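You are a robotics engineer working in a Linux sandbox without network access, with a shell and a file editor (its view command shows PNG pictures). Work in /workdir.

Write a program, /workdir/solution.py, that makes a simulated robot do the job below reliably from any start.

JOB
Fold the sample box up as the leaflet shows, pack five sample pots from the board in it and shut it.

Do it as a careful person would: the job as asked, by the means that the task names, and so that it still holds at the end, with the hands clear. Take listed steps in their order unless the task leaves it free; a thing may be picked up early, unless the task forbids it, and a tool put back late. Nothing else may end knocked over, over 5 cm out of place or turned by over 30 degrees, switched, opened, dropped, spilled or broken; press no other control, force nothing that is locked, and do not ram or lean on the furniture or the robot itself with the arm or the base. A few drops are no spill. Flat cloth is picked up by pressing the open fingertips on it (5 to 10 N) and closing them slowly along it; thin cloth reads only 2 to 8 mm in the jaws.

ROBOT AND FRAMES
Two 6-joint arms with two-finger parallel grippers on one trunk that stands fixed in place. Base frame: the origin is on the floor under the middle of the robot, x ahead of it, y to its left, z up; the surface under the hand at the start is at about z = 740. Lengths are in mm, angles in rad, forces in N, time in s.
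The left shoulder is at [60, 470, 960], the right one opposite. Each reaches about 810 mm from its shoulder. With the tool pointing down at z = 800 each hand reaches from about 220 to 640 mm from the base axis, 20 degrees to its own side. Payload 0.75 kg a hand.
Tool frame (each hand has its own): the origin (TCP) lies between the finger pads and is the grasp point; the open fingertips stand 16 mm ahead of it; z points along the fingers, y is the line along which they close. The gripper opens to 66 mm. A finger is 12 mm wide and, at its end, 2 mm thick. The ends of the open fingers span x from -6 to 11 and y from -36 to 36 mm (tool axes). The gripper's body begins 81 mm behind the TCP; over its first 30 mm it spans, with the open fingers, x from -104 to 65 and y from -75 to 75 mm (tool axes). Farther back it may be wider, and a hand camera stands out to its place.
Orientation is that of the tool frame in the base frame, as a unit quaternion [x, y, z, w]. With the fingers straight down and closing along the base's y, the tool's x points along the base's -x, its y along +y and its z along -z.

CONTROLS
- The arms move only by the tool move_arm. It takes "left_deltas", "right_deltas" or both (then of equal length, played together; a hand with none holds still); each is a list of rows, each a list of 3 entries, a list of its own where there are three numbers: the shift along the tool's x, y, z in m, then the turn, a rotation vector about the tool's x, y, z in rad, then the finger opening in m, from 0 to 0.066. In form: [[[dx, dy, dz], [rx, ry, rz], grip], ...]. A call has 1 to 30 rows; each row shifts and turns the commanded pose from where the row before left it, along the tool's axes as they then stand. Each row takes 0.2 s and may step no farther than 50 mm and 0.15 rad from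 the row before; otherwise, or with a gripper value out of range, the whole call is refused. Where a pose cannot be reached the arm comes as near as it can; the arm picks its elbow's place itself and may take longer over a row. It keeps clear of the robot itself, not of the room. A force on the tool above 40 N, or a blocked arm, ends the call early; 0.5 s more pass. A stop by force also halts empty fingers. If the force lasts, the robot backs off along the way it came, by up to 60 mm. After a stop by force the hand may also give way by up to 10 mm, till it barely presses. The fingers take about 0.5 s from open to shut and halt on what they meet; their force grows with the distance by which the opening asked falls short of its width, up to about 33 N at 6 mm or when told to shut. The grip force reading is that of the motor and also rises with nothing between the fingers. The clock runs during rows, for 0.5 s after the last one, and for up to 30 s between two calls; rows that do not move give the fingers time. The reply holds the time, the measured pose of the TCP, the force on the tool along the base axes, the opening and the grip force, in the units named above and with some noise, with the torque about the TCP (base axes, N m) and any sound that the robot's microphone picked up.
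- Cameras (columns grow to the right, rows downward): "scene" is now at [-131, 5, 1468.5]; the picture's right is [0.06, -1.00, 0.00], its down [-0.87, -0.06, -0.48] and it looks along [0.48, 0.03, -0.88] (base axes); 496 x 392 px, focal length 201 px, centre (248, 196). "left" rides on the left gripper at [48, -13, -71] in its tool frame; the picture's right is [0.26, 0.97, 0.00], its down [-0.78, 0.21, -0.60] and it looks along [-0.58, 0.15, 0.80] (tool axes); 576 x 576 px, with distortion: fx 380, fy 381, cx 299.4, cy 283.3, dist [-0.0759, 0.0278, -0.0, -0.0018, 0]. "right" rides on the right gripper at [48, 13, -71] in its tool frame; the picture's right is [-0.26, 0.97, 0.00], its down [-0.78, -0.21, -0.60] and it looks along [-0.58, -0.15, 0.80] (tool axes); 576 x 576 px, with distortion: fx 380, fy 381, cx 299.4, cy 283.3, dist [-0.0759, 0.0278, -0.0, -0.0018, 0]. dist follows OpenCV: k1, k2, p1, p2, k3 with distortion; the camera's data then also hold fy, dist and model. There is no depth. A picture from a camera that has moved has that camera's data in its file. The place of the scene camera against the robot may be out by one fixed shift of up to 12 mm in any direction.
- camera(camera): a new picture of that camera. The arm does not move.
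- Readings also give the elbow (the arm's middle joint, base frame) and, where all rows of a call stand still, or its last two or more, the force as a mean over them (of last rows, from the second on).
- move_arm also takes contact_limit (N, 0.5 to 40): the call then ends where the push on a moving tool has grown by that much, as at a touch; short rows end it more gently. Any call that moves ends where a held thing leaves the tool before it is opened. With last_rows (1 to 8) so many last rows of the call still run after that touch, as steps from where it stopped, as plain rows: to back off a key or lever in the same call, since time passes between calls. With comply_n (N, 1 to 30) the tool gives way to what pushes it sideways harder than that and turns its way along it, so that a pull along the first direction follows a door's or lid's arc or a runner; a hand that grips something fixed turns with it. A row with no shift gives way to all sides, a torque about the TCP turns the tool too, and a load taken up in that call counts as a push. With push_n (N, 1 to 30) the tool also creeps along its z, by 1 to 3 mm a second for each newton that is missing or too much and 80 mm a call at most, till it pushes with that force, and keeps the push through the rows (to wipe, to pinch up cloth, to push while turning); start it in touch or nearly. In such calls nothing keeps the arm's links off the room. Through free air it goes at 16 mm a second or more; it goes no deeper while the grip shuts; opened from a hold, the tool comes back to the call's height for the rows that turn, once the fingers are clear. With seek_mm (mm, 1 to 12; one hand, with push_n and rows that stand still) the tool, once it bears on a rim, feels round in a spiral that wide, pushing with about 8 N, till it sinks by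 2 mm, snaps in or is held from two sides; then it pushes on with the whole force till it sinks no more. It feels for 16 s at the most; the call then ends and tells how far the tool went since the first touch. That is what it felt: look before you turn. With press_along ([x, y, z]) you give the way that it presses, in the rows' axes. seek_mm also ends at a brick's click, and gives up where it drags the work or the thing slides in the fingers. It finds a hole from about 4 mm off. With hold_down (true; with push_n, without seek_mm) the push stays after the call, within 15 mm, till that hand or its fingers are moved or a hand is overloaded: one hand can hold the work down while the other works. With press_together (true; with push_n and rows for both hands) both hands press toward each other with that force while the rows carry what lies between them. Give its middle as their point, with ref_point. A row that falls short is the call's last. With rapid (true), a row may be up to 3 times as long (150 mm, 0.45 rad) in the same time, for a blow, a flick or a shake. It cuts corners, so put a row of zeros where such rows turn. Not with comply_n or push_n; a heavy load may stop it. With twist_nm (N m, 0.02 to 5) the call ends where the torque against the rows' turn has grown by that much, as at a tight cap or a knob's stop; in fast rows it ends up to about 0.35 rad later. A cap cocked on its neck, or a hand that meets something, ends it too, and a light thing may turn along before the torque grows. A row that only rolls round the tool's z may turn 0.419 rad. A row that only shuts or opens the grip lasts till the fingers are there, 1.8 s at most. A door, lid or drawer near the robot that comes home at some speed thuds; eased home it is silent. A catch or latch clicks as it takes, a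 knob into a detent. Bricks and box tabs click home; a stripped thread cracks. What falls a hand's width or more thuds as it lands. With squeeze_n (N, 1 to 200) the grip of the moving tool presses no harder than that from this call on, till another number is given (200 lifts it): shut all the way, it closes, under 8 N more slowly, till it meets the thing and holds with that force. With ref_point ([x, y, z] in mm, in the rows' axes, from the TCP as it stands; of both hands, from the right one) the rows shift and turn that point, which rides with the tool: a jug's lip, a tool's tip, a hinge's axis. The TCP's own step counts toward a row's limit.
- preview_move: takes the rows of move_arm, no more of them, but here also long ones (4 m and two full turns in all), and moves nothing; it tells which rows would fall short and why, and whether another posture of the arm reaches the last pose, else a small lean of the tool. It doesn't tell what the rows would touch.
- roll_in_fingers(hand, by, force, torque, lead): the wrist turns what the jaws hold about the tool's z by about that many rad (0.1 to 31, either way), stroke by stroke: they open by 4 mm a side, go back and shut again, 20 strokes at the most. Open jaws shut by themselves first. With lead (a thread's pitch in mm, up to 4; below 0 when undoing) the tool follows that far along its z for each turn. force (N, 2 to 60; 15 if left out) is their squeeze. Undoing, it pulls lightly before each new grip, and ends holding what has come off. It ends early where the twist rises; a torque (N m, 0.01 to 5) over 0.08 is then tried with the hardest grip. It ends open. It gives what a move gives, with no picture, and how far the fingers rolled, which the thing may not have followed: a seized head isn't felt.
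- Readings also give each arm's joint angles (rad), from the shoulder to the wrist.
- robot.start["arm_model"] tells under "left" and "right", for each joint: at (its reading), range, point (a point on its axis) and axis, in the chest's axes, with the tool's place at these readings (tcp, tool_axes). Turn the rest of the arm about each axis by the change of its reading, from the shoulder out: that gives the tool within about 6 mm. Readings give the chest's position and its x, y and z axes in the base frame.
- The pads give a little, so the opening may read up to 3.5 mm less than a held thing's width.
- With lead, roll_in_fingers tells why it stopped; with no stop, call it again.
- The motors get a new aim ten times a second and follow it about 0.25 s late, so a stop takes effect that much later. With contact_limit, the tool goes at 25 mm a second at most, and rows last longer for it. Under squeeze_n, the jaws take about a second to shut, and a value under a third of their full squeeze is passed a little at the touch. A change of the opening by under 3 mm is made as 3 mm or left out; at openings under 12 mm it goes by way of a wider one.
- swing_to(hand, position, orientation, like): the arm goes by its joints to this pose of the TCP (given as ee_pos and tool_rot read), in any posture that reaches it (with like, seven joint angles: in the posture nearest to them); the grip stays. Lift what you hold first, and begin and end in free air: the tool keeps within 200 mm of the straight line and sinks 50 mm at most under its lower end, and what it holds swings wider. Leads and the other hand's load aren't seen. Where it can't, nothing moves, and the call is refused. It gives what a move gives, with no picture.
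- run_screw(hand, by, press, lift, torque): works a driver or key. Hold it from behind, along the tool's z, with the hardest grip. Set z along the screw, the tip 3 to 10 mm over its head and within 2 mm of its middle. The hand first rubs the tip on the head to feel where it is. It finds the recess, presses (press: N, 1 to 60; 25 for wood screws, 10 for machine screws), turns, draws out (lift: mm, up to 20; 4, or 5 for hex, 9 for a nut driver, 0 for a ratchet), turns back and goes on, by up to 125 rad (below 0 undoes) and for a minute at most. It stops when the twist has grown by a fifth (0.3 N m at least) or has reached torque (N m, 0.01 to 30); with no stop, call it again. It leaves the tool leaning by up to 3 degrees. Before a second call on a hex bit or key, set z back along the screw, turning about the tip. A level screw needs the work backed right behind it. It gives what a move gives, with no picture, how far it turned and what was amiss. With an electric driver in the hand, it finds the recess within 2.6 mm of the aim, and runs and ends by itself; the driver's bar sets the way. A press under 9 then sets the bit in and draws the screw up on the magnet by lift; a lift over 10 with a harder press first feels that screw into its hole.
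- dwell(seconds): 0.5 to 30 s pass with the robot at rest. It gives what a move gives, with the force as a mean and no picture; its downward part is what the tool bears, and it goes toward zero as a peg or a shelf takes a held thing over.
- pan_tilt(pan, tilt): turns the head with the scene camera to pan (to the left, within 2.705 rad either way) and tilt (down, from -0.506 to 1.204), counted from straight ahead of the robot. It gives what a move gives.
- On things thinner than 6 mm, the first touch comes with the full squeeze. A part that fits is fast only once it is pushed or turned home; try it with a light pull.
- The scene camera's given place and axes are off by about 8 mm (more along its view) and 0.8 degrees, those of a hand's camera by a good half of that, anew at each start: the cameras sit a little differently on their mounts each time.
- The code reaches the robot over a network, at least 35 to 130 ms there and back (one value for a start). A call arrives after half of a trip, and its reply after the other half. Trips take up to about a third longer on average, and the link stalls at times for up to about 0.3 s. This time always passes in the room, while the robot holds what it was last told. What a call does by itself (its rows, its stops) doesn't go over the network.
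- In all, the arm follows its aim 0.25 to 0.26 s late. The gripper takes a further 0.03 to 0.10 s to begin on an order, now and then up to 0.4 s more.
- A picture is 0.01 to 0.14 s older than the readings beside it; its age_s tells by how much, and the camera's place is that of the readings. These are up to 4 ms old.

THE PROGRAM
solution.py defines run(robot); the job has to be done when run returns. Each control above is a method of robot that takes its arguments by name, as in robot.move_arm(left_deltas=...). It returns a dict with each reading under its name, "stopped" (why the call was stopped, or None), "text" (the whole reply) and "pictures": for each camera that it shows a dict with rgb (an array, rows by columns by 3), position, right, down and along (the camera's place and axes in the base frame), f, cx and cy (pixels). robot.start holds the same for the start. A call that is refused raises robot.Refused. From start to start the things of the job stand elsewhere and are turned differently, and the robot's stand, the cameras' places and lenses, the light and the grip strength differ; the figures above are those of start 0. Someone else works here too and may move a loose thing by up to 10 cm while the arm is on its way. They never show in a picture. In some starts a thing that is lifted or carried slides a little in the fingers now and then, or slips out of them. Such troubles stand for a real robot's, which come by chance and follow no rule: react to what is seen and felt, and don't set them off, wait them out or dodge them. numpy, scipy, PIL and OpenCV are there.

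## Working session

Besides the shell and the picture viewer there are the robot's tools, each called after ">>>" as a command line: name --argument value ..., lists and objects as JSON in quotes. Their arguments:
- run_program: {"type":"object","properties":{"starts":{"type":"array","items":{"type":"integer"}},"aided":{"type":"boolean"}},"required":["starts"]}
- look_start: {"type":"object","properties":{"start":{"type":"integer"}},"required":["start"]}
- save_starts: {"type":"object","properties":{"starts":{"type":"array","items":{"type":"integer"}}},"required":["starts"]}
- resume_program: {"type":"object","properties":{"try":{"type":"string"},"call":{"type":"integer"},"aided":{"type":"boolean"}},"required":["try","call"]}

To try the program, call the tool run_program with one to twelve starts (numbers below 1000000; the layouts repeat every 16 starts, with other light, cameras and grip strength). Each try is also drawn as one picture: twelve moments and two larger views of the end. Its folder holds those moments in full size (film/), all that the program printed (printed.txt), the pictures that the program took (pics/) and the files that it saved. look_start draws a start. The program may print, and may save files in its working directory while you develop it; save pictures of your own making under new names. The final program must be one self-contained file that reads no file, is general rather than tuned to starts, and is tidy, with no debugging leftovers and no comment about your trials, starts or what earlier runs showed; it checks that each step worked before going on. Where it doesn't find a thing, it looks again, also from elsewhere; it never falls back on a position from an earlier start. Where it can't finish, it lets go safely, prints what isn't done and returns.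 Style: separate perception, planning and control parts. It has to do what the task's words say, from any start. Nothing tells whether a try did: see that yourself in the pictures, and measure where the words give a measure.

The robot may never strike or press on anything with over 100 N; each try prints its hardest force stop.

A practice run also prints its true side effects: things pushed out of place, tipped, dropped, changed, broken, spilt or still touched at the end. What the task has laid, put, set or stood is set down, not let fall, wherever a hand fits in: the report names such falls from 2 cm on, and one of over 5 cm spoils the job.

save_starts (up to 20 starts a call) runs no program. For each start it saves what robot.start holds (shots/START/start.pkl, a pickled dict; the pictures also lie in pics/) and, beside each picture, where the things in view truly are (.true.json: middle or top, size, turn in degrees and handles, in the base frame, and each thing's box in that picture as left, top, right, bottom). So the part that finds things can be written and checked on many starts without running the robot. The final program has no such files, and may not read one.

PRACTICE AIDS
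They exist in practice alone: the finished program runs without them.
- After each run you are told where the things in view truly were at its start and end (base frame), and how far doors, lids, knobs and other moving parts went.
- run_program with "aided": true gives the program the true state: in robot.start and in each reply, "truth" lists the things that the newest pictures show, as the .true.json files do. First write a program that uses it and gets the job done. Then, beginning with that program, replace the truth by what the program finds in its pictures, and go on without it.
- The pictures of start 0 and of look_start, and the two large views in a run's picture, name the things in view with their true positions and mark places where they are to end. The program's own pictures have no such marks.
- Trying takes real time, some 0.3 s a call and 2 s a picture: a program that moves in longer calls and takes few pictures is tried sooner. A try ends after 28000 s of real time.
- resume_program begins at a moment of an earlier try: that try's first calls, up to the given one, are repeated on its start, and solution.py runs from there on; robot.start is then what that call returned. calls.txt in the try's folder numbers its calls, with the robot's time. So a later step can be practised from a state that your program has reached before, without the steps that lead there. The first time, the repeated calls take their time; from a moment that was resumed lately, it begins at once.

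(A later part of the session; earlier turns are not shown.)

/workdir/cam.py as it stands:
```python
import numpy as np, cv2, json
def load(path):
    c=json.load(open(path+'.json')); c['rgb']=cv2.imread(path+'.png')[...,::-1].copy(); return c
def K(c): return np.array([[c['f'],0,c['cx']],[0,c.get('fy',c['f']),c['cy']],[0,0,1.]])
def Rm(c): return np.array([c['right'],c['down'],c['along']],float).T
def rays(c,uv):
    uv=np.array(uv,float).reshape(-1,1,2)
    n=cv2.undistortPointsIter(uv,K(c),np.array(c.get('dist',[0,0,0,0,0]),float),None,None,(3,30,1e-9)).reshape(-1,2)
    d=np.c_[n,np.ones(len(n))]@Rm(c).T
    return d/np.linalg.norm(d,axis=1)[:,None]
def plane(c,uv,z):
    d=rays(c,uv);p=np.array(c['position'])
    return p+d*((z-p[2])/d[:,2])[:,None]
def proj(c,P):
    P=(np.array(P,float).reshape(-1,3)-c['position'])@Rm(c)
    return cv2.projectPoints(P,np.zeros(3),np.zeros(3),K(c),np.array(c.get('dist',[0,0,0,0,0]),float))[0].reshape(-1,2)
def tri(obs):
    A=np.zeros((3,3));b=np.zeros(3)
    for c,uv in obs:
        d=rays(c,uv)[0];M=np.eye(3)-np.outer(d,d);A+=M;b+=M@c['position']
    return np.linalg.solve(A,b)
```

View /workdir/tmp/a.png

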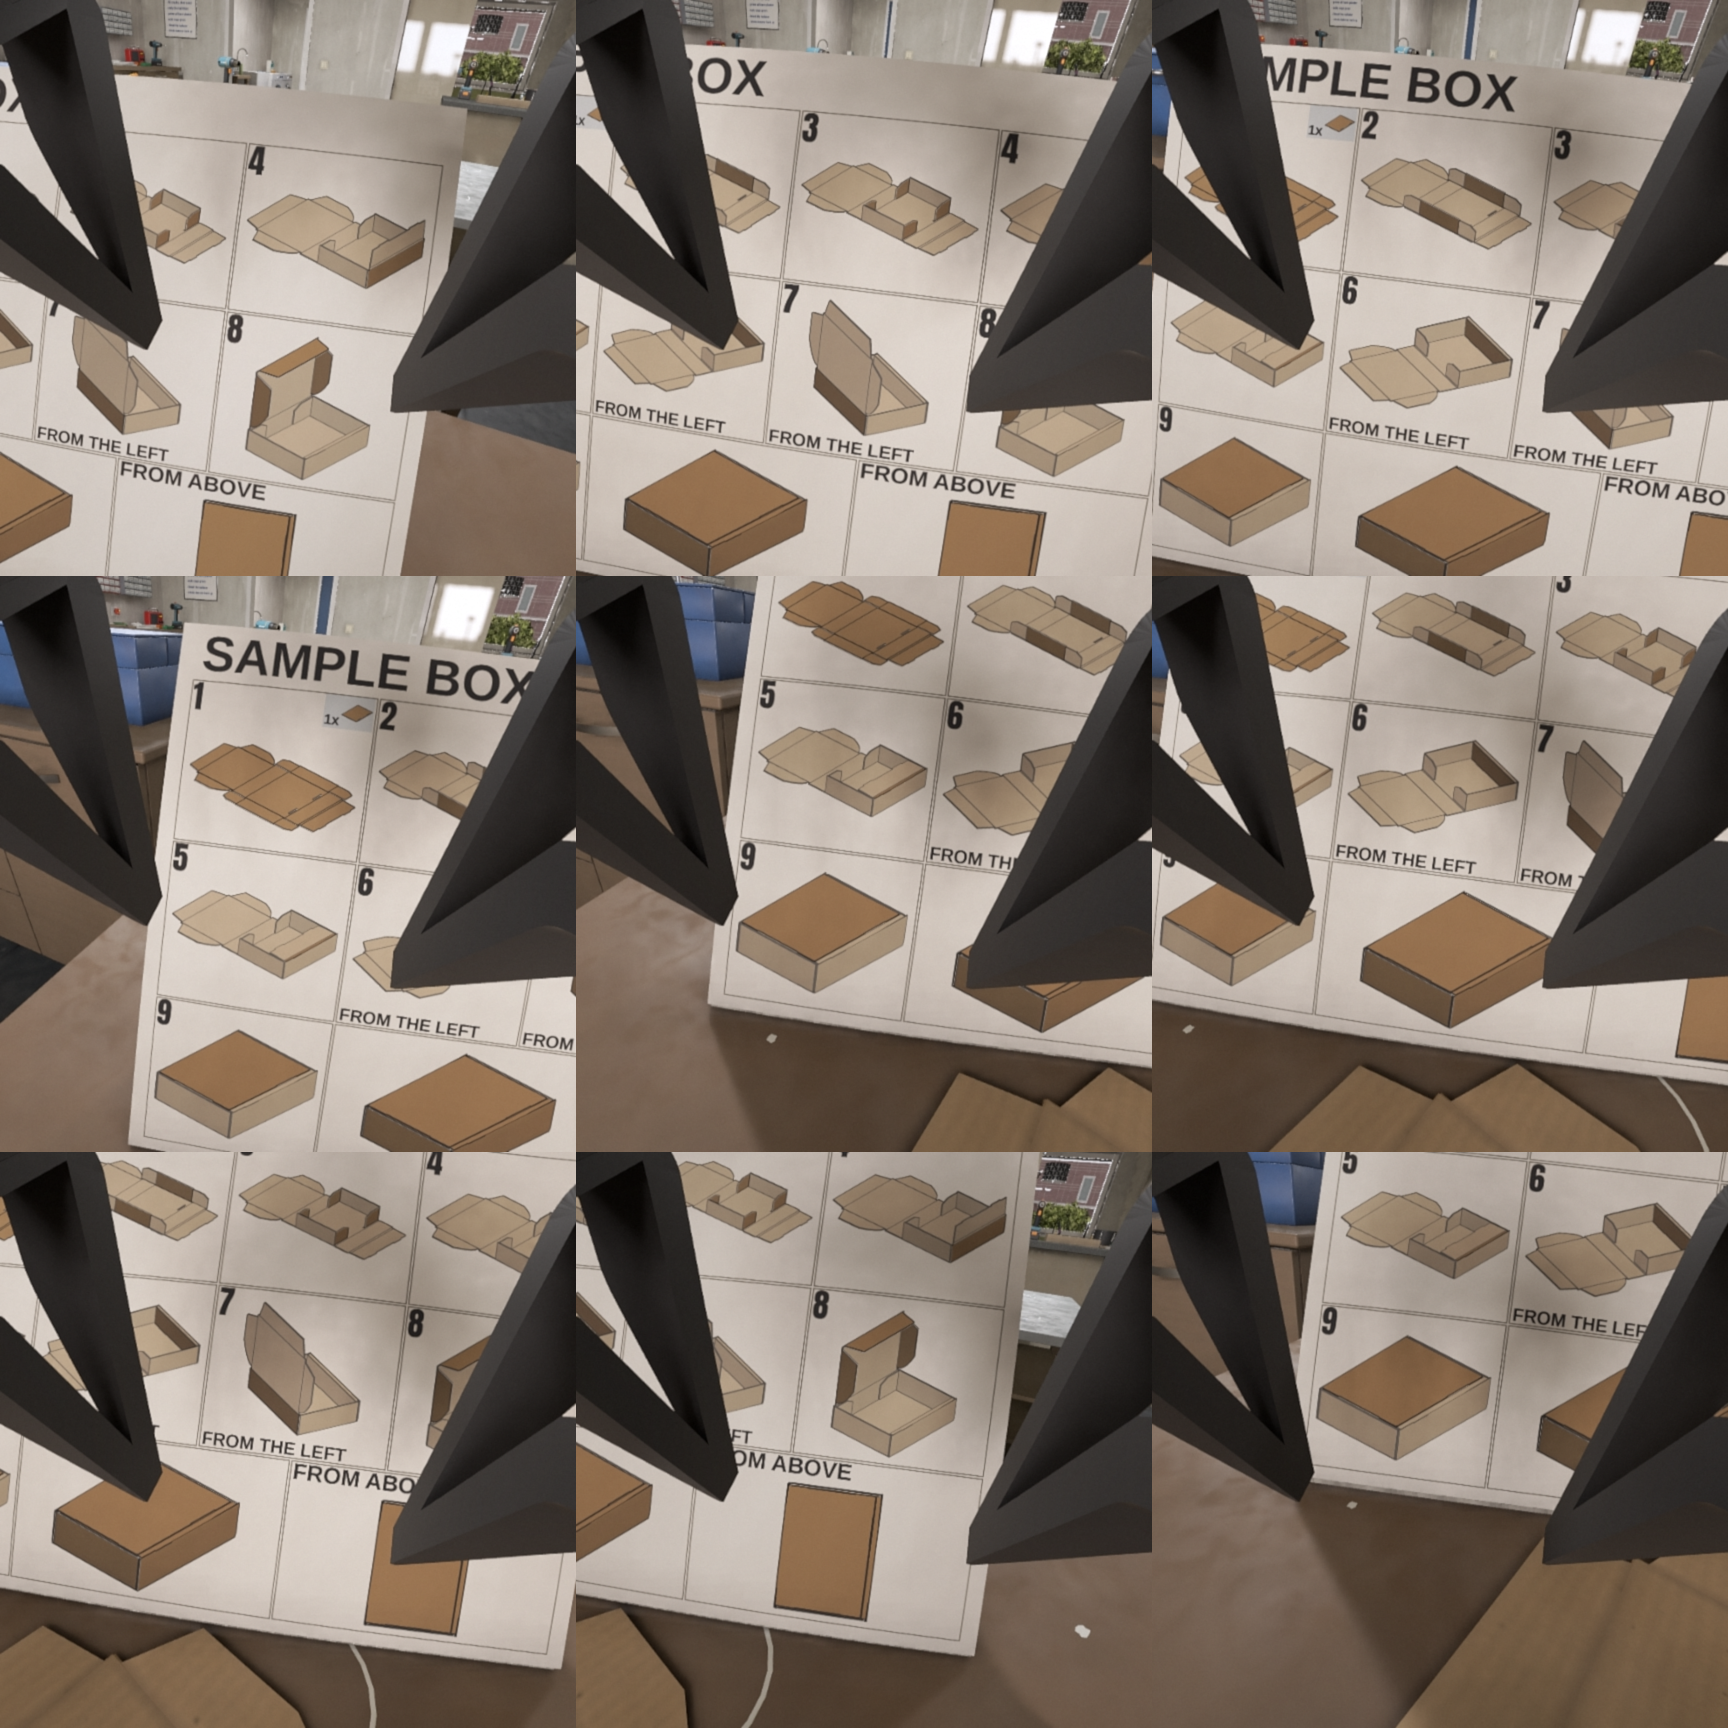

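View /workdir/tmp/b.png

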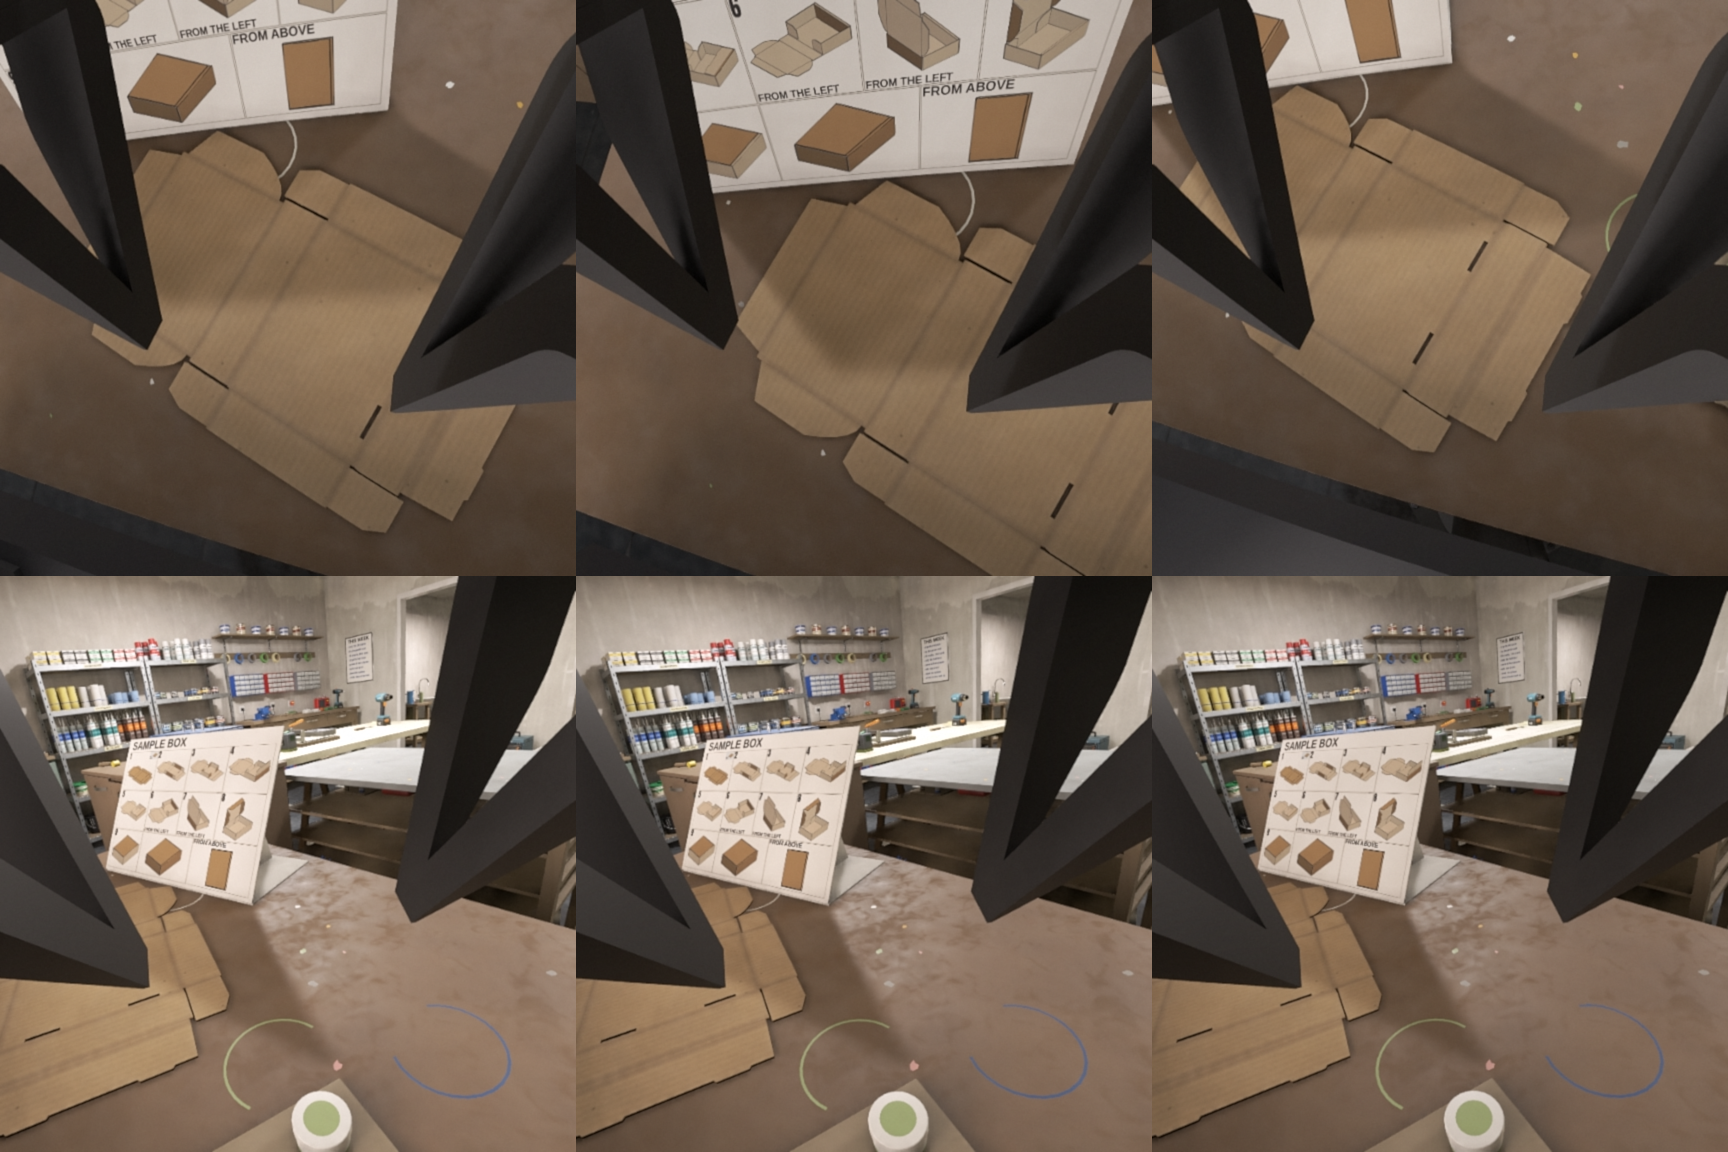

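```bash
cd /workdir; cat > geo_truth.py <<'EOF'
import json,numpy as np,collections
acc=collections.defaultdict(list)
for s in range(16):
    T={};pots=[]
    for c in ['scene','left','right']:
        for t in json.load(open(f'shots/{s}/pics/000_{c}.true.json'))['things']:
            T[t['name']]=t
            if t['name']=='sample pot' and t['centre'] not in pots: pots.append(t['centre'])
    b=T['sample box'];c=np.array(b['centre'][:2]);a=np.radians(b['yaw'])
    R=np.array([[np.cos(a),-np.sin(a)],[np.sin(a),np.cos(a)]])
    for n,t in T.items():
        if 'pivot' in t:
            acc[n].append(np.r_[(np.array(t['pivot'][:2])-c)@R,(np.array(t['centre'][:2])-c)@R,np.array(t['axis'][:2])@R,((np.array(t['handles'][0][:2])-c)@R if 'handles' in t else [0,0])])
    if 'board' in T:
        B=T['board'];a=np.radians(B['yaw']);R=np.array([[np.cos(a),-np.sin(a)],[np.sin(a),np.cos(a)]])
        cs=np.array([[80,120],[80,-120],[-80,-120],[-80,120]])@R.T+B['centre'][:2]
        print(s,cs[np.argsort(-cs[:,1])[:2]].round().tolist(),((np.array(pots)[:,:2]-B['centre'][:2])@R).round().tolist())
    else: print(s,pots)
for n,v in acc.items(): print(n,len(v),np.mean(v,0).round(1))
EOF
python3 geo_truth.py
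cat > rect.py <<'EOF'
from cam import *
from scipy.optimize import least_squares
from scipy.spatial.transform import Rotation as Rot
def rectify(c,center,yaw,z=743,s=3,xr=(-170,170),yr=(-200,340)):
    xs=np.arange(xr[0],xr[1],1/s);ys=np.arange(yr[0],yr[1],1/s)
    X,Y=np.meshgrid(xs,ys,indexing='ij')
    a=np.radians(yaw)
    P=np.c_[center[0]+X.ravel()*np.cos(a)-Y.ravel()*np.sin(a),center[1]+X.ravel()*np.sin(a)+Y.ravel()*np.cos(a),np.full(X.size,z)]
    Pc=(P-c['position'])@Rm(c);x=Pc[:,0]/Pc[:,2];y=Pc[:,1]/Pc[:,2];r2=x*x+y*y
    k1,k2,p1,p2,_=c.get('dist',[0]*5)
    f=1+k1*r2+k2*r2*r2
    u=c['f']*(x*f+2*p1*x*y+p2*(r2+2*x*x))+c['cx'];v=c.get('fy',c['f'])*(y*f+p1*(r2+2*y*y)+2*p2*x*y)+c['cy']
    return cv2.remap(c['rgb'],u.reshape(X.shape).astype(np.float32),v.reshape(X.shape).astype(np.float32),cv2.INTER_CUBIC)
if __name__=='__main__':
    ims=[rectify(load(f'runs/003_start0/pics/{n}'),(409,206),-19,s=1.6) for n in ['025_left','027_left','030_left','023_scene']]
    cv2.imwrite('tmp/a.png',np.vstack([np.hstack(ims[:2]),np.hstack(ims[2:])])[...,::-1])
EOF
python3 rect.py
```

```text
0 [[360.0, -68.0], [514.0, -110.0]] [[-41.0, 84.0], [-40.0, -0.0], [39.0, 43.0], [-40.0, -85.0], [40.0, -42.0]]
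1 [[333.0, -55.0], [464.0, -147.0]] [[-40.0, 85.0], [-40.0, -86.0], [40.0, -43.0], [-40.0, -0.0], [40.0, 43.0]]
2 [[453.0, -335.0, 761.0], [458.0, -165.0, 761.0], [374.0, -290.0, 761.0], [455.0, -250.0, 761.0], [377.0, -205.0, 761.0]]
3 [[365.0, 37.0], [231.0, -50.0]] [[-40.0, -0.0], [-40.0, 85.0], [39.0, 42.0], [-39.0, -86.0], [40.0, -43.0]]
4 [[323.0, -90.0], [451.0, -186.0]] [[-40.0, -84.0], [-40.0, -0.0], [-39.0, 86.0], [40.0, 43.0], [40.0, -43.0]]
5 [[332.0, 18.0], [189.0, -54.0]] [[-40.0, 86.0], [-40.0, -85.0], [40.0, -42.0], [40.0, 43.0], [-40.0, 0.0]]
6 [[491.0, -49.0, 761.0], [404.0, -22.0, 761.0], [506.0, -132.0, 761.0], [420.0, -105.0, 761.0], [475.0, 35.0, 761.0]]
7 [[378.0, 3.0, 761.0], [453.0, -127.0, 761.0], [453.0, -37.0, 761.0], [528.0, -77.0, 761.0], [378.0, -87.0, 761.0]]
8 [[495.0, -6.0], [289.0, -129.0]] [[-41.0, -85.0], [40.0, 43.0], [40.0, -43.0], [-41.0, 0.0], [-41.0, 85.0]]
9 [[455.0, -207.0, 761.0], [426.0, -127.0, 761.0], [397.0, -47.0, 761.0], [336.0, -115.0, 761.0], [365.0, -194.0, 761.0]]
10 [[452.0, -54.0], [251.0, -184.0]] [[40.0, -43.0], [-40.0, 85.0], [-40.0, -0.0], [-40.0, -85.0], [39.0, 42.0]]
11 [[256.0, -36.0], [472.0, -142.0]] [[41.0, 42.0], [-40.0, 0.0], [-39.0, 85.0], [-41.0, -85.0], [40.0, -43.0]]
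12 [[470.0, 32.0], [604.0, -55.0]] [[40.0, 43.0], [-41.0, -84.0], [39.0, -42.0], [-39.0, 86.0], [-40.0, 0.0]]
13 [[311.0, 40.0], [454.0, -32.0]] [[-39.0, 0.0], [-40.0, 84.0], [-40.0, -85.0], [41.0, -43.0], [40.0, 42.0]]
14 [[482.0, -29.0], [244.0, -62.0]] [[-40.0, -0.0], [39.0, 42.0], [-41.0, 84.0], [-40.0, -85.0], [39.0, -43.0]]
15 [[477.0, -1.0], [611.0, -88.0]] [[39.0, -42.0], [-40.0, -0.0], [39.0, 42.0], [-41.0, 85.0], [-40.0, -86.0]]
sample box inner wall 10 [  -0.  -130.1   -0.2 -154.1   -1.     0.    -0.2 -170.3]
sample box left front ear 9 [-126.8  -70.5 -126.1  -99.9   -1.     0.  -116.4 -122.6]
sample box wall top 10 [   0.  -123.4    0.  -126.9   -1.     0.     0.     0. ]
sample box front wall 16 [  0.  -74.1  -0.1 -98.9  -1.    0.    0.    0. ]
sample box left side 13 [-1.015e+02  1.000e-01 -1.260e+02  3.000e-01  0.000e+00  1.000e+00
  0.000e+00  0.000e+00]
sample box right front ear 13 [ 126.7  -70.9  125.8 -100.2   -1.     0.   121.5 -122.9]
sample box right side 16 [101.5  -0.2 126.3  -0.4  -0.   -1.    0.    0. ]
sample box left back ear 5 [-126.2   71.2 -125.4   98.5    1.    -0.  -115.5  119.8]
sample box right back ear 11 [127.1  70.4 126.2  98.    1.   -0.  122.1 118.9]
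sample box back wall 15 [ 0.3 74.1  0.3 98.7  1.  -0.   0.   0. ]
sample box right lid wing 8 [ 97.4 192.1 116.2 195.   -0.   -1.  130.6 206.4]
sample box lid 5 [  0.5 123.1   0.8 192.4   1.   -0.    0.    0. ]
sample box left lid wing 1 [ -95.5  192.9 -113.6  196.6    0.     1.  -127.9  208.1]
```

View /workdir/tmp/a.png

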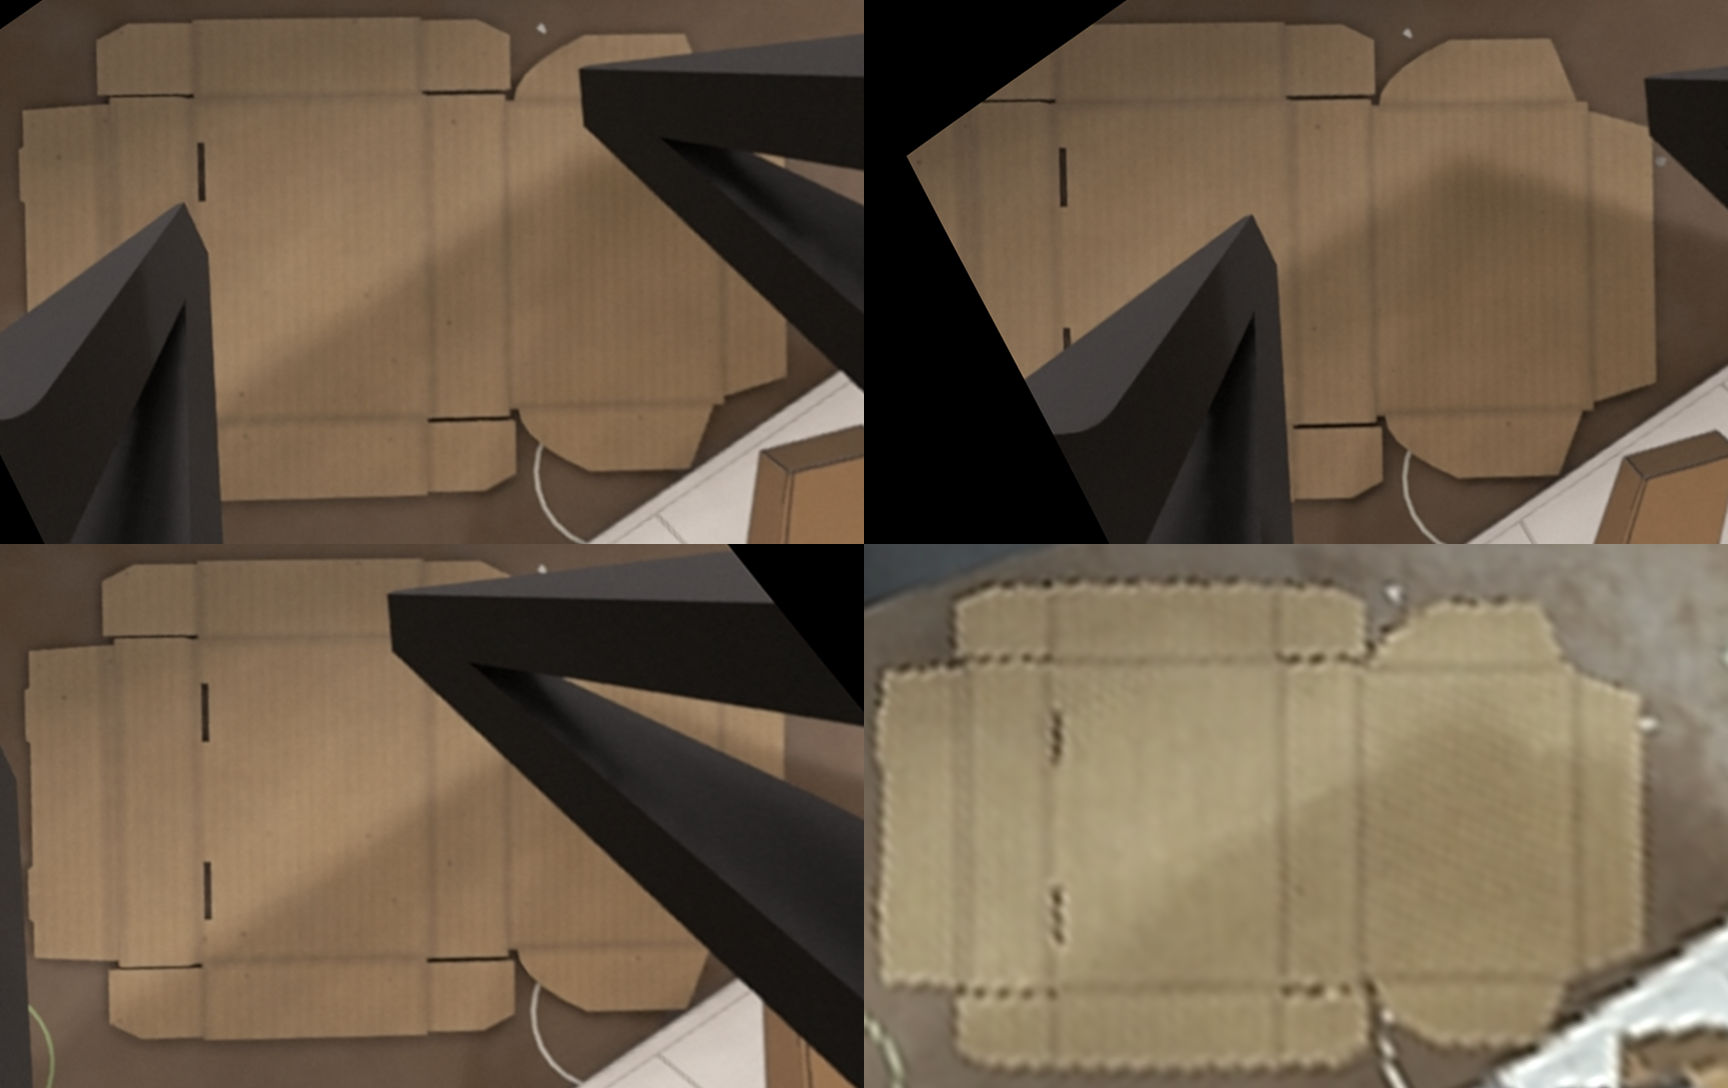

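```bash
cd /workdir; cat > kin0.py <<'EOF'
import pickle,numpy as np
from scipy.spatial.transform import Rotation as Rot
np.set_printoptions(precision=3,suppress=True,linewidth=160)
for s in [0,1,2]:
  st=pickle.load(open(f'shots/{s}/start.pkl','rb'))
  for h in ('left','right'):
    m=st['arm_model'][h]
    # carry the chain to zero readings
    pts=np.array(m['point']);ax=np.array(m['axis']);tcp=np.array(m['tcp']);T=np.array(m['tool_axes']).T
    for i in [0,1,3,4,5,6]:
        R=Rot.from_rotvec(-m['at'][i]*ax[i]/np.linalg.norm(ax[i])).as_matrix()
        p=pts[i].copy()
        pts[i+1:]=(pts[i+1:]-p)@R.T+p;ax[i+1:]=ax[i+1:]@R.T;tcp=R@(tcp-p)+p;T=R@T
    print(h,pts[[0,1,3,4,5,6]].round(1).tolist(),ax[[0,1,3,4,5,6]].round(3).tolist(),tcp,T.round(3).tolist())
EOF
python3 kin0.py
```

```text
left [[60.0, 470.0, -48.0], [60.0, 470.0, 0.0], [119.6, 470.0, 300.0], [119.6, 470.0, 499.9], [119.6, 470.0, 600.0], [119.7, 470.0, 704.7]] [[0.0, 0.0, -1.0], [0.0, 1.0, 0.0], [0.0, 1.0, 0.0], [-0.0, 0.0, -1.0], [-0.0, 1.0, 0.0], [-0.0, 0.0, -1.0]] [119.666 469.995 799.69 ] [[1.0, 0.001, -0.001], [-0.001, 1.0, -0.0], [0.001, -0.0, 1.0]]
right [[60.0, -470.0, -48.1], [60.0, -470.0, 0.0], [119.5, -470.0, 300.0], [119.5, -470.0, 500.0], [119.5, -470.0, 600.0], [119.5, -470.0, 704.8]] [[0.0, 0.0, 1.0], [0.0, 1.0, 0.0], [0.0, 1.0, 0.0], [-0.0, 0.0, 1.0], [0.0, 1.0, -0.0], [-0.0, -0.0, 1.0]] [ 119.376 -469.959  799.834] [[1.0, -0.001, -0.001], [0.001, 1.0, 0.0], [0.001, 0.0, 1.0]]
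left [[60.0, 470.0, -48.0], [60.0, 470.0, 0.0], [119.5, 470.0, 299.9], [119.5, 469.9, 500.0], [119.4, 470.0, 600.0], [119.4, 470.0, 704.8]] [[0.0, 0.0, -1.0], [-0.0, 1.0, 0.0], [-0.0, 1.0, 0.0], [0.0, 0.0, -1.0], [-0.0, 1.0, 0.0], [0.0, -0.0, -1.0]] [119.322 470.001 799.82 ] [[1.0, 0.001, -0.001], [-0.001, 1.0, 0.0], [0.001, 0.0, 1.0]]
right [[60.0, -470.0, -48.1], [60.0, -470.0, 0.0], [119.6, -470.0, 300.0], [119.6, -470.0, 500.0], [119.5, -470.0, 599.9], [119.6, -470.0, 704.6]] [[0.0, 0.0, 1.0], [-0.0, 1.0, 0.0], [-0.0, 1.0, -0.0], [0.0, -0.0, 1.0], [0.0, 1.0, -0.0], [0.0, 0.0, 1.0]] [ 119.432 -470.005  799.65 ] [[1.0, -0.001, -0.001], [0.001, 1.0, 0.0], [0.001, -0.0, 1.0]]
left [[60.0, 470.0, -48.1], [60.0, 470.0, -0.0], [119.5, 470.0, 300.0], [119.6, 470.0, 500.1], [119.5, 470.0, 600.0], [119.5, 470.0, 704.7]] [[0.0, 0.0, -1.0], [-0.0, 1.0, 0.0], [-0.0, 1.0, 0.0], [0.0, 0.0, -1.0], [-0.0, 1.0, 0.0], [0.0, 0.0, -1.0]] [119.425 469.991 799.759] [[1.0, 0.001, -0.001], [-0.001, 1.0, -0.0], [0.001, 0.0, 1.0]]
right [[60.0, -470.0, -48.0], [60.0, -470.0, -0.0], [119.5, -470.0, 300.0], [119.5, -470.0, 500.1], [119.5, -469.9, 600.0], [119.5, -470.0, 704.7]] [[0.0, 0.0, 1.0], [0.0, 1.0, 0.0], [0.0, 1.0, 0.0], [-0.0, 0.0, 1.0], [-0.0, 1.0, -0.0], [-0.0, -0.0, 1.0]] [ 119.445 -469.992  799.738] [[1.0, -0.001, -0.001], [0.001, 1.0, -0.0], [0.001, -0.0, 1.0]]
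```

```bash
cd /workdir; mkdir -p dev; cat > dev/lib0.py <<'EOF'
import numpy as np, pickle, cv2
from scipy.spatial.transform import Rotation as Rot
np.set_printoptions(precision=1, suppress=True, linewidth=170)
HANDS = ('left', 'right')
SIDE = {'left': -1.0, 'right': 1.0}
SHOULDER = {'left': np.array([60., 470., 960.]), 'right': np.array([60., -470., 960.])}
UPPER = np.array([59.5, 0., 300.]); FORE = 300.; TOOL = 199.8
LIM = np.array([[-3.054, 3.054], [-1.815, 1.2217], [0.035, 3.107], [-3.054, 3.054], [-1.833, 2.199], [-3.054, 3.054]])
CAM_P = {'left': np.array([48., -13., -71.]), 'right': np.array([48., 13., -71.])}
CAM_A = {'left': np.array([-0.58, 0.15, 0.80]), 'right': np.array([-0.58, -0.15, 0.80])}
def unit(v):
    v = np.asarray(v, float); return v / np.linalg.norm(v)
def rz(a): c, s = np.cos(a), np.sin(a); return np.array([[c, -s, 0], [s, c, 0], [0, 0, 1.]])
def ry(a): c, s = np.cos(a), np.sin(a); return np.array([[c, 0, s], [0, 1., 0], [-s, 0, c]])
def rx(a): c, s = np.cos(a), np.sin(a); return np.array([[1., 0, 0], [0, c, -s], [0, s, c]])
def expm(v): return Rot.from_rotvec(v).as_matrix()
def logm(R): return Rot.from_matrix(R).as_rotvec()
def wrap(a): return (a + np.pi) % (2 * np.pi) - np.pi
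def fk(h, q):
    R1 = rz(q[0]); R2 = R1 @ ry(q[1]); R3 = R2 @ ry(q[2])
    R = R3 @ rz(q[3]) @ ry(q[4]) @ rz(q[5])
    return SHOULDER[h] + R2 @ UPPER + R3[:, 2] * FORE + R[:, 2] * TOOL, R
def ik(h, p, R, near):
    w = p - R[:, 2] * TOOL - SHOULDER[h]
    q1 = np.arctan2(w[1], w[0]); r = np.hypot(w[0], w[1]); d = np.hypot(r, w[2]); L = np.linalg.norm(UPPER)
    c = (d * d - L * L - FORE * FORE) / (2 * L * FORE)
    if abs(c) > 1: return None
    bend = np.arccos(c); off = np.arctan2(UPPER[0], UPPER[2])
    q2 = np.arctan2(r, w[2]) - np.arctan2(FORE * np.sin(bend), L + FORE * c) - off
    q3 = bend + off
    W = (rz(q1) @ ry(q2 + q3)).T @ R
    q5 = np.arccos(np.clip(W[2, 2], -1, 1)); q4 = np.arctan2(W[1, 2], W[0, 2]); q6 = np.arctan2(W[2, 1], -W[2, 0])
    sols = [np.array([q1, q2, q3, q4, q5, q6]), np.array([q1, q2, q3, wrap(q4 + np.pi), -q5, wrap(q6 + np.pi)])]
    return min(sols, key=lambda q: np.abs(q - near).sum())
def joints(r, h):
    a = np.array(r[h + '_joint angles'])[[0, 1, 3, 4, 5, 6]]; s = SIDE[h]
    return a * [s, 1, 1, s, 1, s]
def pose(r, h): return np.array(r[h + '_ee_pos'], float), Rot.from_quat(r[h + '_tool_rot']).as_matrix()
def tool(yaw=0., pitch=0., roll=0.):
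    """heading yaw, fingers leaning forward by pitch, rolled about the fingers"""
    d = np.radians
    return rz(d(yaw)) @ ry(np.pi - d(pitch)) @ rz(d(roll))
class Bot:
    def __init__(s, robot):
        s.robot = robot; s.r = robot.start; s.log = []
        s.cmd = {h: pose(s.r, h) for h in HANDS}
        s.grip = {h: 66. if s.r[h + '_finger_gap'] > 60 else (0. if s.r[h + '_finger_gap'] < 1 else s.r[h + '_finger_gap']) for h in HANDS}
        s.truth = {}; s.note(s.r)
    def note(s, r):
        for t in r.get('truth', []) or []: s.truth[t['name'].replace('sample box', '').strip() or 'box'] = t
    def angles(s):
        return {k: t['now'] for k, t in s.truth.items() if 'now' in t and abs(t['now']) > 0.5}
    def box(s):
        t = s.truth['box']; return np.array(t['centre'], float), t['yaw']
    def rows(s, h, path):
        p0, R0 = s.cmd[h]; out = []
        for p, R, g in path:
            out.append([list(R0.T @ (p - p0) / 1000), list(logm(R0.T @ R)), float(g) / 1000]); p0, R0 = p, R
        return out
    def play(s, paths, **kw):
        n = max(len(v) for v in paths.values())
        paths = {h: v + [v[-1]] * (n - len(v)) for h, v in paths.items()}
        for i in range(0, n, 30):
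            part = {h: v[i:i + 30] for h, v in paths.items()}
            r = s.robot.move_arm(**{h + '_deltas': s.rows(h, v) for h, v in part.items()}, **kw)
            for h, v in part.items(): s.cmd[h] = v[-1][:2]; s.grip[h] = v[-1][2]
            s.r = r; s.note(r)
            s.log.append(dict(kind='move', paths=part, kw=kw, r={k: v for k, v in r.items() if k != 'pictures'}))
            if r['stopped']:
                print('STOP', r['stopped'])
                for h in part: s.cmd[h] = pose(r, h)
                break
        return r
    def line(s, h, p, R=None, g=None, step=30., ang=0.12, start=None):
        p0, R0 = start[:2] if start else s.cmd[h]
        p = np.array(p, float); R = R0 if R is None else R; g = (start[2] if start else s.grip[h]) if g is None else g
        rv = logm(R0.T @ R)
        n = int(max(1, np.ceil(np.linalg.norm(p - p0) / step), np.ceil(np.linalg.norm(rv) / ang)))
        return [(p0 + (p - p0) * (i / n), R0 @ expm(rv * i / n), g) for i in range(1, n + 1)]
    def go(s, h, p, R=None, g=None, step=30., **kw):
        return s.play({h: s.line(h, p, R, g, step)}, **kw)
    def cam(s, c):
        r = s.robot.camera(camera=c); s.note(r)
        pic = r['pictures'][c]
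        s.log.append(dict(kind='cam', cam=c, pic=pic, r={k: v for k, v in s.r.items() if k != 'pictures'}, truth=r.get('truth')))
        return pic
    def show(s, tag=''):
        r = s.r
        print(tag, 't', r['time'], *[f"| {h[0]} {np.array(r[h+'_ee_pos'])} e {np.array(r[h+'_ee_pos'])-s.cmd[h][0]} F {np.array(r[h+'_ft_force'])}" for h in HANDS], s.angles())
    def save(s): pickle.dump(s.log, open('log.pkl', 'wb'))
EOF
cat > dev/e1.py <<'EOF'
def run(robot):
    b=Bot(robot)
    try:
        c=np.array([330,0,930.])
        b.play({'left':b.line('left',c,tool(0,0)),'right':b.line('right',[300,-300,1050],tool(60,20))})
        def view(h,tgt,dist,yaw,pitch):
            R=tool(yaw,pitch)
            b.go(h,tgt-R@CAM_A[h]*dist-R@CAM_P[h],R,66)
        view('right',c+[0,0,30],230,78,50)
        for g in (0,66):
            for yaw in (-90,-45,0,45):
                b.go('left',c,tool(yaw,0),g); b.cam('right')
        b.go('left',[300,200,1000],tool(0,0)); b.go('right',[300,-200,1000],tool(0,0))
        rng=np.random.default_rng(0)
        bc,by=b.box()
        for h in HANDS:
            for i in range(14):
                while True:
                    yaw=(-50 if h=='left' else 60)+rng.uniform(-60,60);pitch=rng.uniform(-25,25)
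                    R=tool(yaw,pitch)
                    tgt=bc+[rng.uniform(-40,100),rng.uniform(-50,50),0]
                    p=tgt-R@CAM_A[h]*rng.uniform(190,330)-R@CAM_P[h]
                    q=ik(h,p,R,joints(b.r,h))
                    if q is not None and p[2]>810 and q[1]<1.1 and q[2]>0.5 and q[4]>0.4 and abs(q[5])<2.8 and p[0]>270 and p[0]<480: break
                b.go(h,p,R); b.cam(h)
                print(h,(joints(b.r,h)-q)*1000, q*57.3)
            b.go(h,[300,-SIDE[h]*300,1000],tool(0,0))
    finally: b.save()
EOF
cat > mk.sh <<'EOF'
#!/bin/bash
cd /workdir/dev; cat "$@" > ../solution.py
EOF
chmod +x mk.sh; ./mk.sh lib0.py e1.py
```

```text
(no output)
```

>>> run_program --starts '[11]' --aided true

```text
start 11: the program ran to its end; ended at 92 s after 78 calls; force stops 0; side effects: none; picture: runs/004_start11/film.png
truly, at the start (base frame, mm): sample box middle [327.0, 128.0, 741.0], turned -80.0 degrees; sample pot middle [309.0, -106.0, 761.0], turned 85.0 degrees; sample box inside top [329.0, 129.0, 743.0], turned -80.0 degrees; sample pot middle [311.0, -197.0, 761.0], turned 68.0 degrees; sample pot middle [235.0, -159.0, 761.0], turned 102.0 degrees; sample pot middle [387.0, -235.0, 761.0], turned 34.0 degrees; sample pot middle [385.0, -144.0, 761.0], turned 51.0 degrees; sample box right side middle [349.0, 4.0, 741.0], turned to 0.0 degrees (shut 90.0, open 0.0); sample box right back ear middle [446.0, 22.0, 741.0], turned to 0.0 degrees (shut 90.0, open 0.0); sample box right front ear middle [251.0, -13.0, 741.0], turned to -0.0 degrees (shut 90.0, open 0.0); sample box back wall middle [424.0, 146.0, 741.0], turned to -0.0 degrees (shut 90.0, open 0.0); sample box front wall middle [230.0, 111.0,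 741.0], turned to -0.0 degrees (shut 90.0, open 0.0); sample box right lid wing middle [540.0, 49.0, 741.0], turned to 0.0 degrees (shut 90.0, open 0.0); board middle [329.0, -161.0, 744.0], turned 64.0 degrees; sample box lid middle [516.0, 162.0, 741.0], turned to 0.0 degrees (shut 90.0, open 0.0); sample box left side middle [305.0, 253.0, 741.0], turned to 0.0 degrees (shut 90.0, open 0.0)
truly, at the end (base frame, mm): sample box middle [327.0, 128.0, 741.0], turned -80.0 degrees; sample pot middle [309.0, -106.0, 761.0], turned 85.0 degrees; sample box inside top [329.0, 129.0, 743.0], turned -80.0 degrees; sample pot middle [311.0, -197.0, 761.0], turned 68.0 degrees; sample pot middle [235.0, -159.0, 761.0], turned 102.0 degrees; sample pot middle [387.0, -235.0, 761.0], turned 34.0 degrees; sample pot middle [385.0, -144.0, 761.0], turned 51.0 degrees; sample box left side middle [305.0, 253.0, 741.0], turned to 0.0 degrees (shut 90.0, open 0.0); sample box left back ear middle [401.0, 270.0, 741.0], turned to 0.0 degrees (shut 90.0, open 0.0); sample box left front ear middle [206.0, 235.0, 741.0], turned to -0.0 degrees (shut 90.0, open 0.0); board middle [329.0, -161.0, 744.0], turned 64.0 degrees; sample box back wall middle [424.0, 146.0, 741.0], turned to -0.0 degrees (shut 90.0, open 0.0); sample box front wall middle [230.0, 111.0, 741.0], turned to -0.0 degrees (shut 90.0, open 0.0); sample box left lid wing middle [499.0, 277.0, 741.0], turned to 0.0 degrees (shut 90.0, open 0.0); sample box wall top middle [202.0, 106.0, 741.0], turned to -0.0 degrees (shut 90.0, open 0.0); sample box inner wall middle [175.0, 101.0, 741.0], turned to -0.0 degrees (shut 90.0, open 0.0)
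truly, parts that move: sample box right side turns from 90 (shut) to 0 (open) degrees: 0 at the start, 0 to 0 on the way, 0 at the end; sample box right back ear turns from 90 (shut) to 0 (open) degrees: 0 at the start, 0 to 0 on the way, 0 at the end; sample box right front ear turns from 90 (shut) to 0 (open) degrees: -0 at the start, -0 to -0 on the way, -0 at the end; sample box back wall turns from 90 (shut) to 0 (open) degrees: -0 at the start, -0 to -0 on the way, -0 at the end; sample box front wall turns from 90 (shut) to 0 (open) degrees: -0 at the start, -0 to -0 on the way, -0 at the end; sample box right lid wing turns from 90 (shut) to 0 (open) degrees: 0 at the start, 0 to 0 on the way, 0 at the end; sample box lid turns from 90 (shut) to 0 (open) degrees: 0 at the start, 0 to 0 on the way, 0 at the end; sample box left side turns from 90 (shut) to 0 (open) degrees: 0 at the start, 0 to 0 on the way, 0 at the end
left [  1.9 -22.9  25.9   2.3 -16.9   0.8] [-48.2  52.6  32.4 -15.8 114.6 -40.3]
left [-4.8  8.2 -4.8 -4.1  6.9 -3.2] [-31.5  11.4 125.6 -26.6  35.9  78.1]
left [  5.6 -14.3  12.4 -12.1  -7.8  -0.7] [-48.1  20.1  92.   16.3  78.4  53.7]
left [ 1.3 12.1 -8.5 -4.   8.9  7.4] [-36.2  14.2 111.1   0.5  55.3  36.3]
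left [-0.8 -7.8  0.1 -0.3  3.6  5.5] [-53.   22.4  95.   -1.9  71.3 -10.8]
left [ 2.7 -8.1  1.9  5.4  0.9  3.4] [-56.5  30.1  70.3 -10.9  87.8 -52.1]
left [-0.7 -7.3 10.9 -6.6 -0.8 -7. ] [-50.8  38.5  68.2  -7.5  84.  -33.8]
left [-0.2 16.8  0.6 -9.5 -1.4 -4.5] [-44.2  29.3  93.4   2.1  59.   46.7]
left [ 1.8 -7.8  5.9  3.6 -2.2  6.3] [-46.4  39.9  71.6  -4.4  82.9 -15.9]
left [  3.5  12.4 -10.4  -6.6   8.7   2.6] [-35.3   8.5 120.   -3.3  46.   25.9]
left [-1.  -7.9  5.8 -2.8 -3.8  1.7] [-43.4  28.5  73.  -13.   90.4 -47. ]
left [ 0.4 13.8 -0.3 -9.5  0.6 -3.4] [-43.9  24.3  94.9   2.   74.1   7.7]
left [-3.6  9.9 10.  -0.8  7.   1. ] [-52.   18.2  94.7  -0.4  69.9  -6.5]
left [-4.1 -3.8 -7.2 -0.3  2.6 -1.8] [-52.4  43.5  48.5  -6.8 110.6 -17.2]
right [ -1.9   4.   -5.6 -12.7  13.6   0.9] [61.  60.8 30.1  0.4 86.4 -9.3]
right [ 2.6 29.6 -1.9 -9.8  8.2 -3.4] [70.8 49.6 56.6 -6.7 59.1 24. ]
right [ -1.9  33.7 -16.6 -17.8   6.7   7.8] [59.2 42.9 62.8  0.6 69.7 -7.3]
right [ -1.5   9.2 -19.1 -12.4  16.2   7. ] [ 52.7  56.2  32.6   5.9  85.3 -45. ]
right [ -2.3  26.3 -15.7 -12.6  14.2  -2.3] [ 55.7  28.3  81.5   2.5  62.8 -17.7]
right [ -1.7  23.4  -3.  -24.    3.2  10.7] [ 61.2  24.4  95.8  11.7  44.7 -35.4]
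right [ -5.3  -3.9   3.9 -14.1   4.5   6.3] [ 47.7  45.8  54.7  16.8  74.2 -74. ]
right [-0.8 25.5 -4.8 -8.7  5.6 -1.7] [62.7 30.2 81.2 -0.6 56.   2.5]
right [ -3.3  -3.4  10.1 -14.8  -0.8   3.9] [ 63.   43.4  58.2   3.   75.5 -45.3]
right [  1.3  22.4  17.9 -11.8  -5.2  -5.9] [58.7 41.9 56.2 -0.1 82.7 -9.1]
right [ -2.4  21.   -1.2 -18.    3.6   8.3] [ 49.   37.   76.   14.   59.8 -63.4]
right [-5.2  1.2 10.9 -8.4 -0.1 -6.1] [65.8 51.8 51.8 -5.5 66.9 30. ]
right [  0.6   1.    5.5 -18.6   0.7   5.4] [ 59.   51.9  52.5   2.8  72.4 -40.4]
right [  1.2  26.6  -8.2 -19.2   7.4  11.3] [ 52.4  42.7  59.8  10.2  69.2 -51. ]
```

```bash
cd /workdir; cat > mont.py <<'EOF'
import cv2,numpy as np,glob,sys
def mont(ims,cols,scale=1.0,out='tmp/a.png'):
    H=max(i.shape[0] for i in ims);W=max(i.shape[1] for i in ims)
    ims=[np.pad(i,((0,H-i.shape[0]),(0,W-i.shape[1]),(0,0))) for i in ims]
    while len(ims)%cols: ims.append(ims[0]*0)
    g=np.vstack([np.hstack(ims[i:i+cols]) for i in range(0,len(ims),cols)])
    if scale!=1: g=cv2.resize(g,None,fx=scale,fy=scale,interpolation=cv2.INTER_AREA if scale<1 else cv2.INTER_CUBIC)
    cv2.imwrite(out,g)
if __name__=='__main__':
    # mont.py run pattern slice cols scale
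    run=glob.glob(f'runs/{int(sys.argv[1]):03d}_*')[0]
    fs=sorted(glob.glob(f'{run}/pics/*{sys.argv[2]}.png'))
    fs=eval('fs['+sys.argv[3]+']') if ':' in sys.argv[3] else [fs[int(i)] for i in sys.argv[3].split(',')]
    ims=[]
    for f in fs:
        im=cv2.imread(f)
        if 'scene' in f:
            im=cv2.resize(im[60:300,110:390],(576,494),interpolation=cv2.INTER_CUBIC)
        else: im=im[::-1,::-1].copy()
        im=(255*(im/255.)**0.75).astype(np.uint8)
        cv2.putText(im,f.split('/')[-1][:-4],(5,25),0,0.8,(0,255,255),2); ims.append(im)
    mont(ims,int(sys.argv[4]),float(sys.argv[5]))
EOF
python3 mont.py 4 right 1:9 4 0.8
```

```text
(no output)
```

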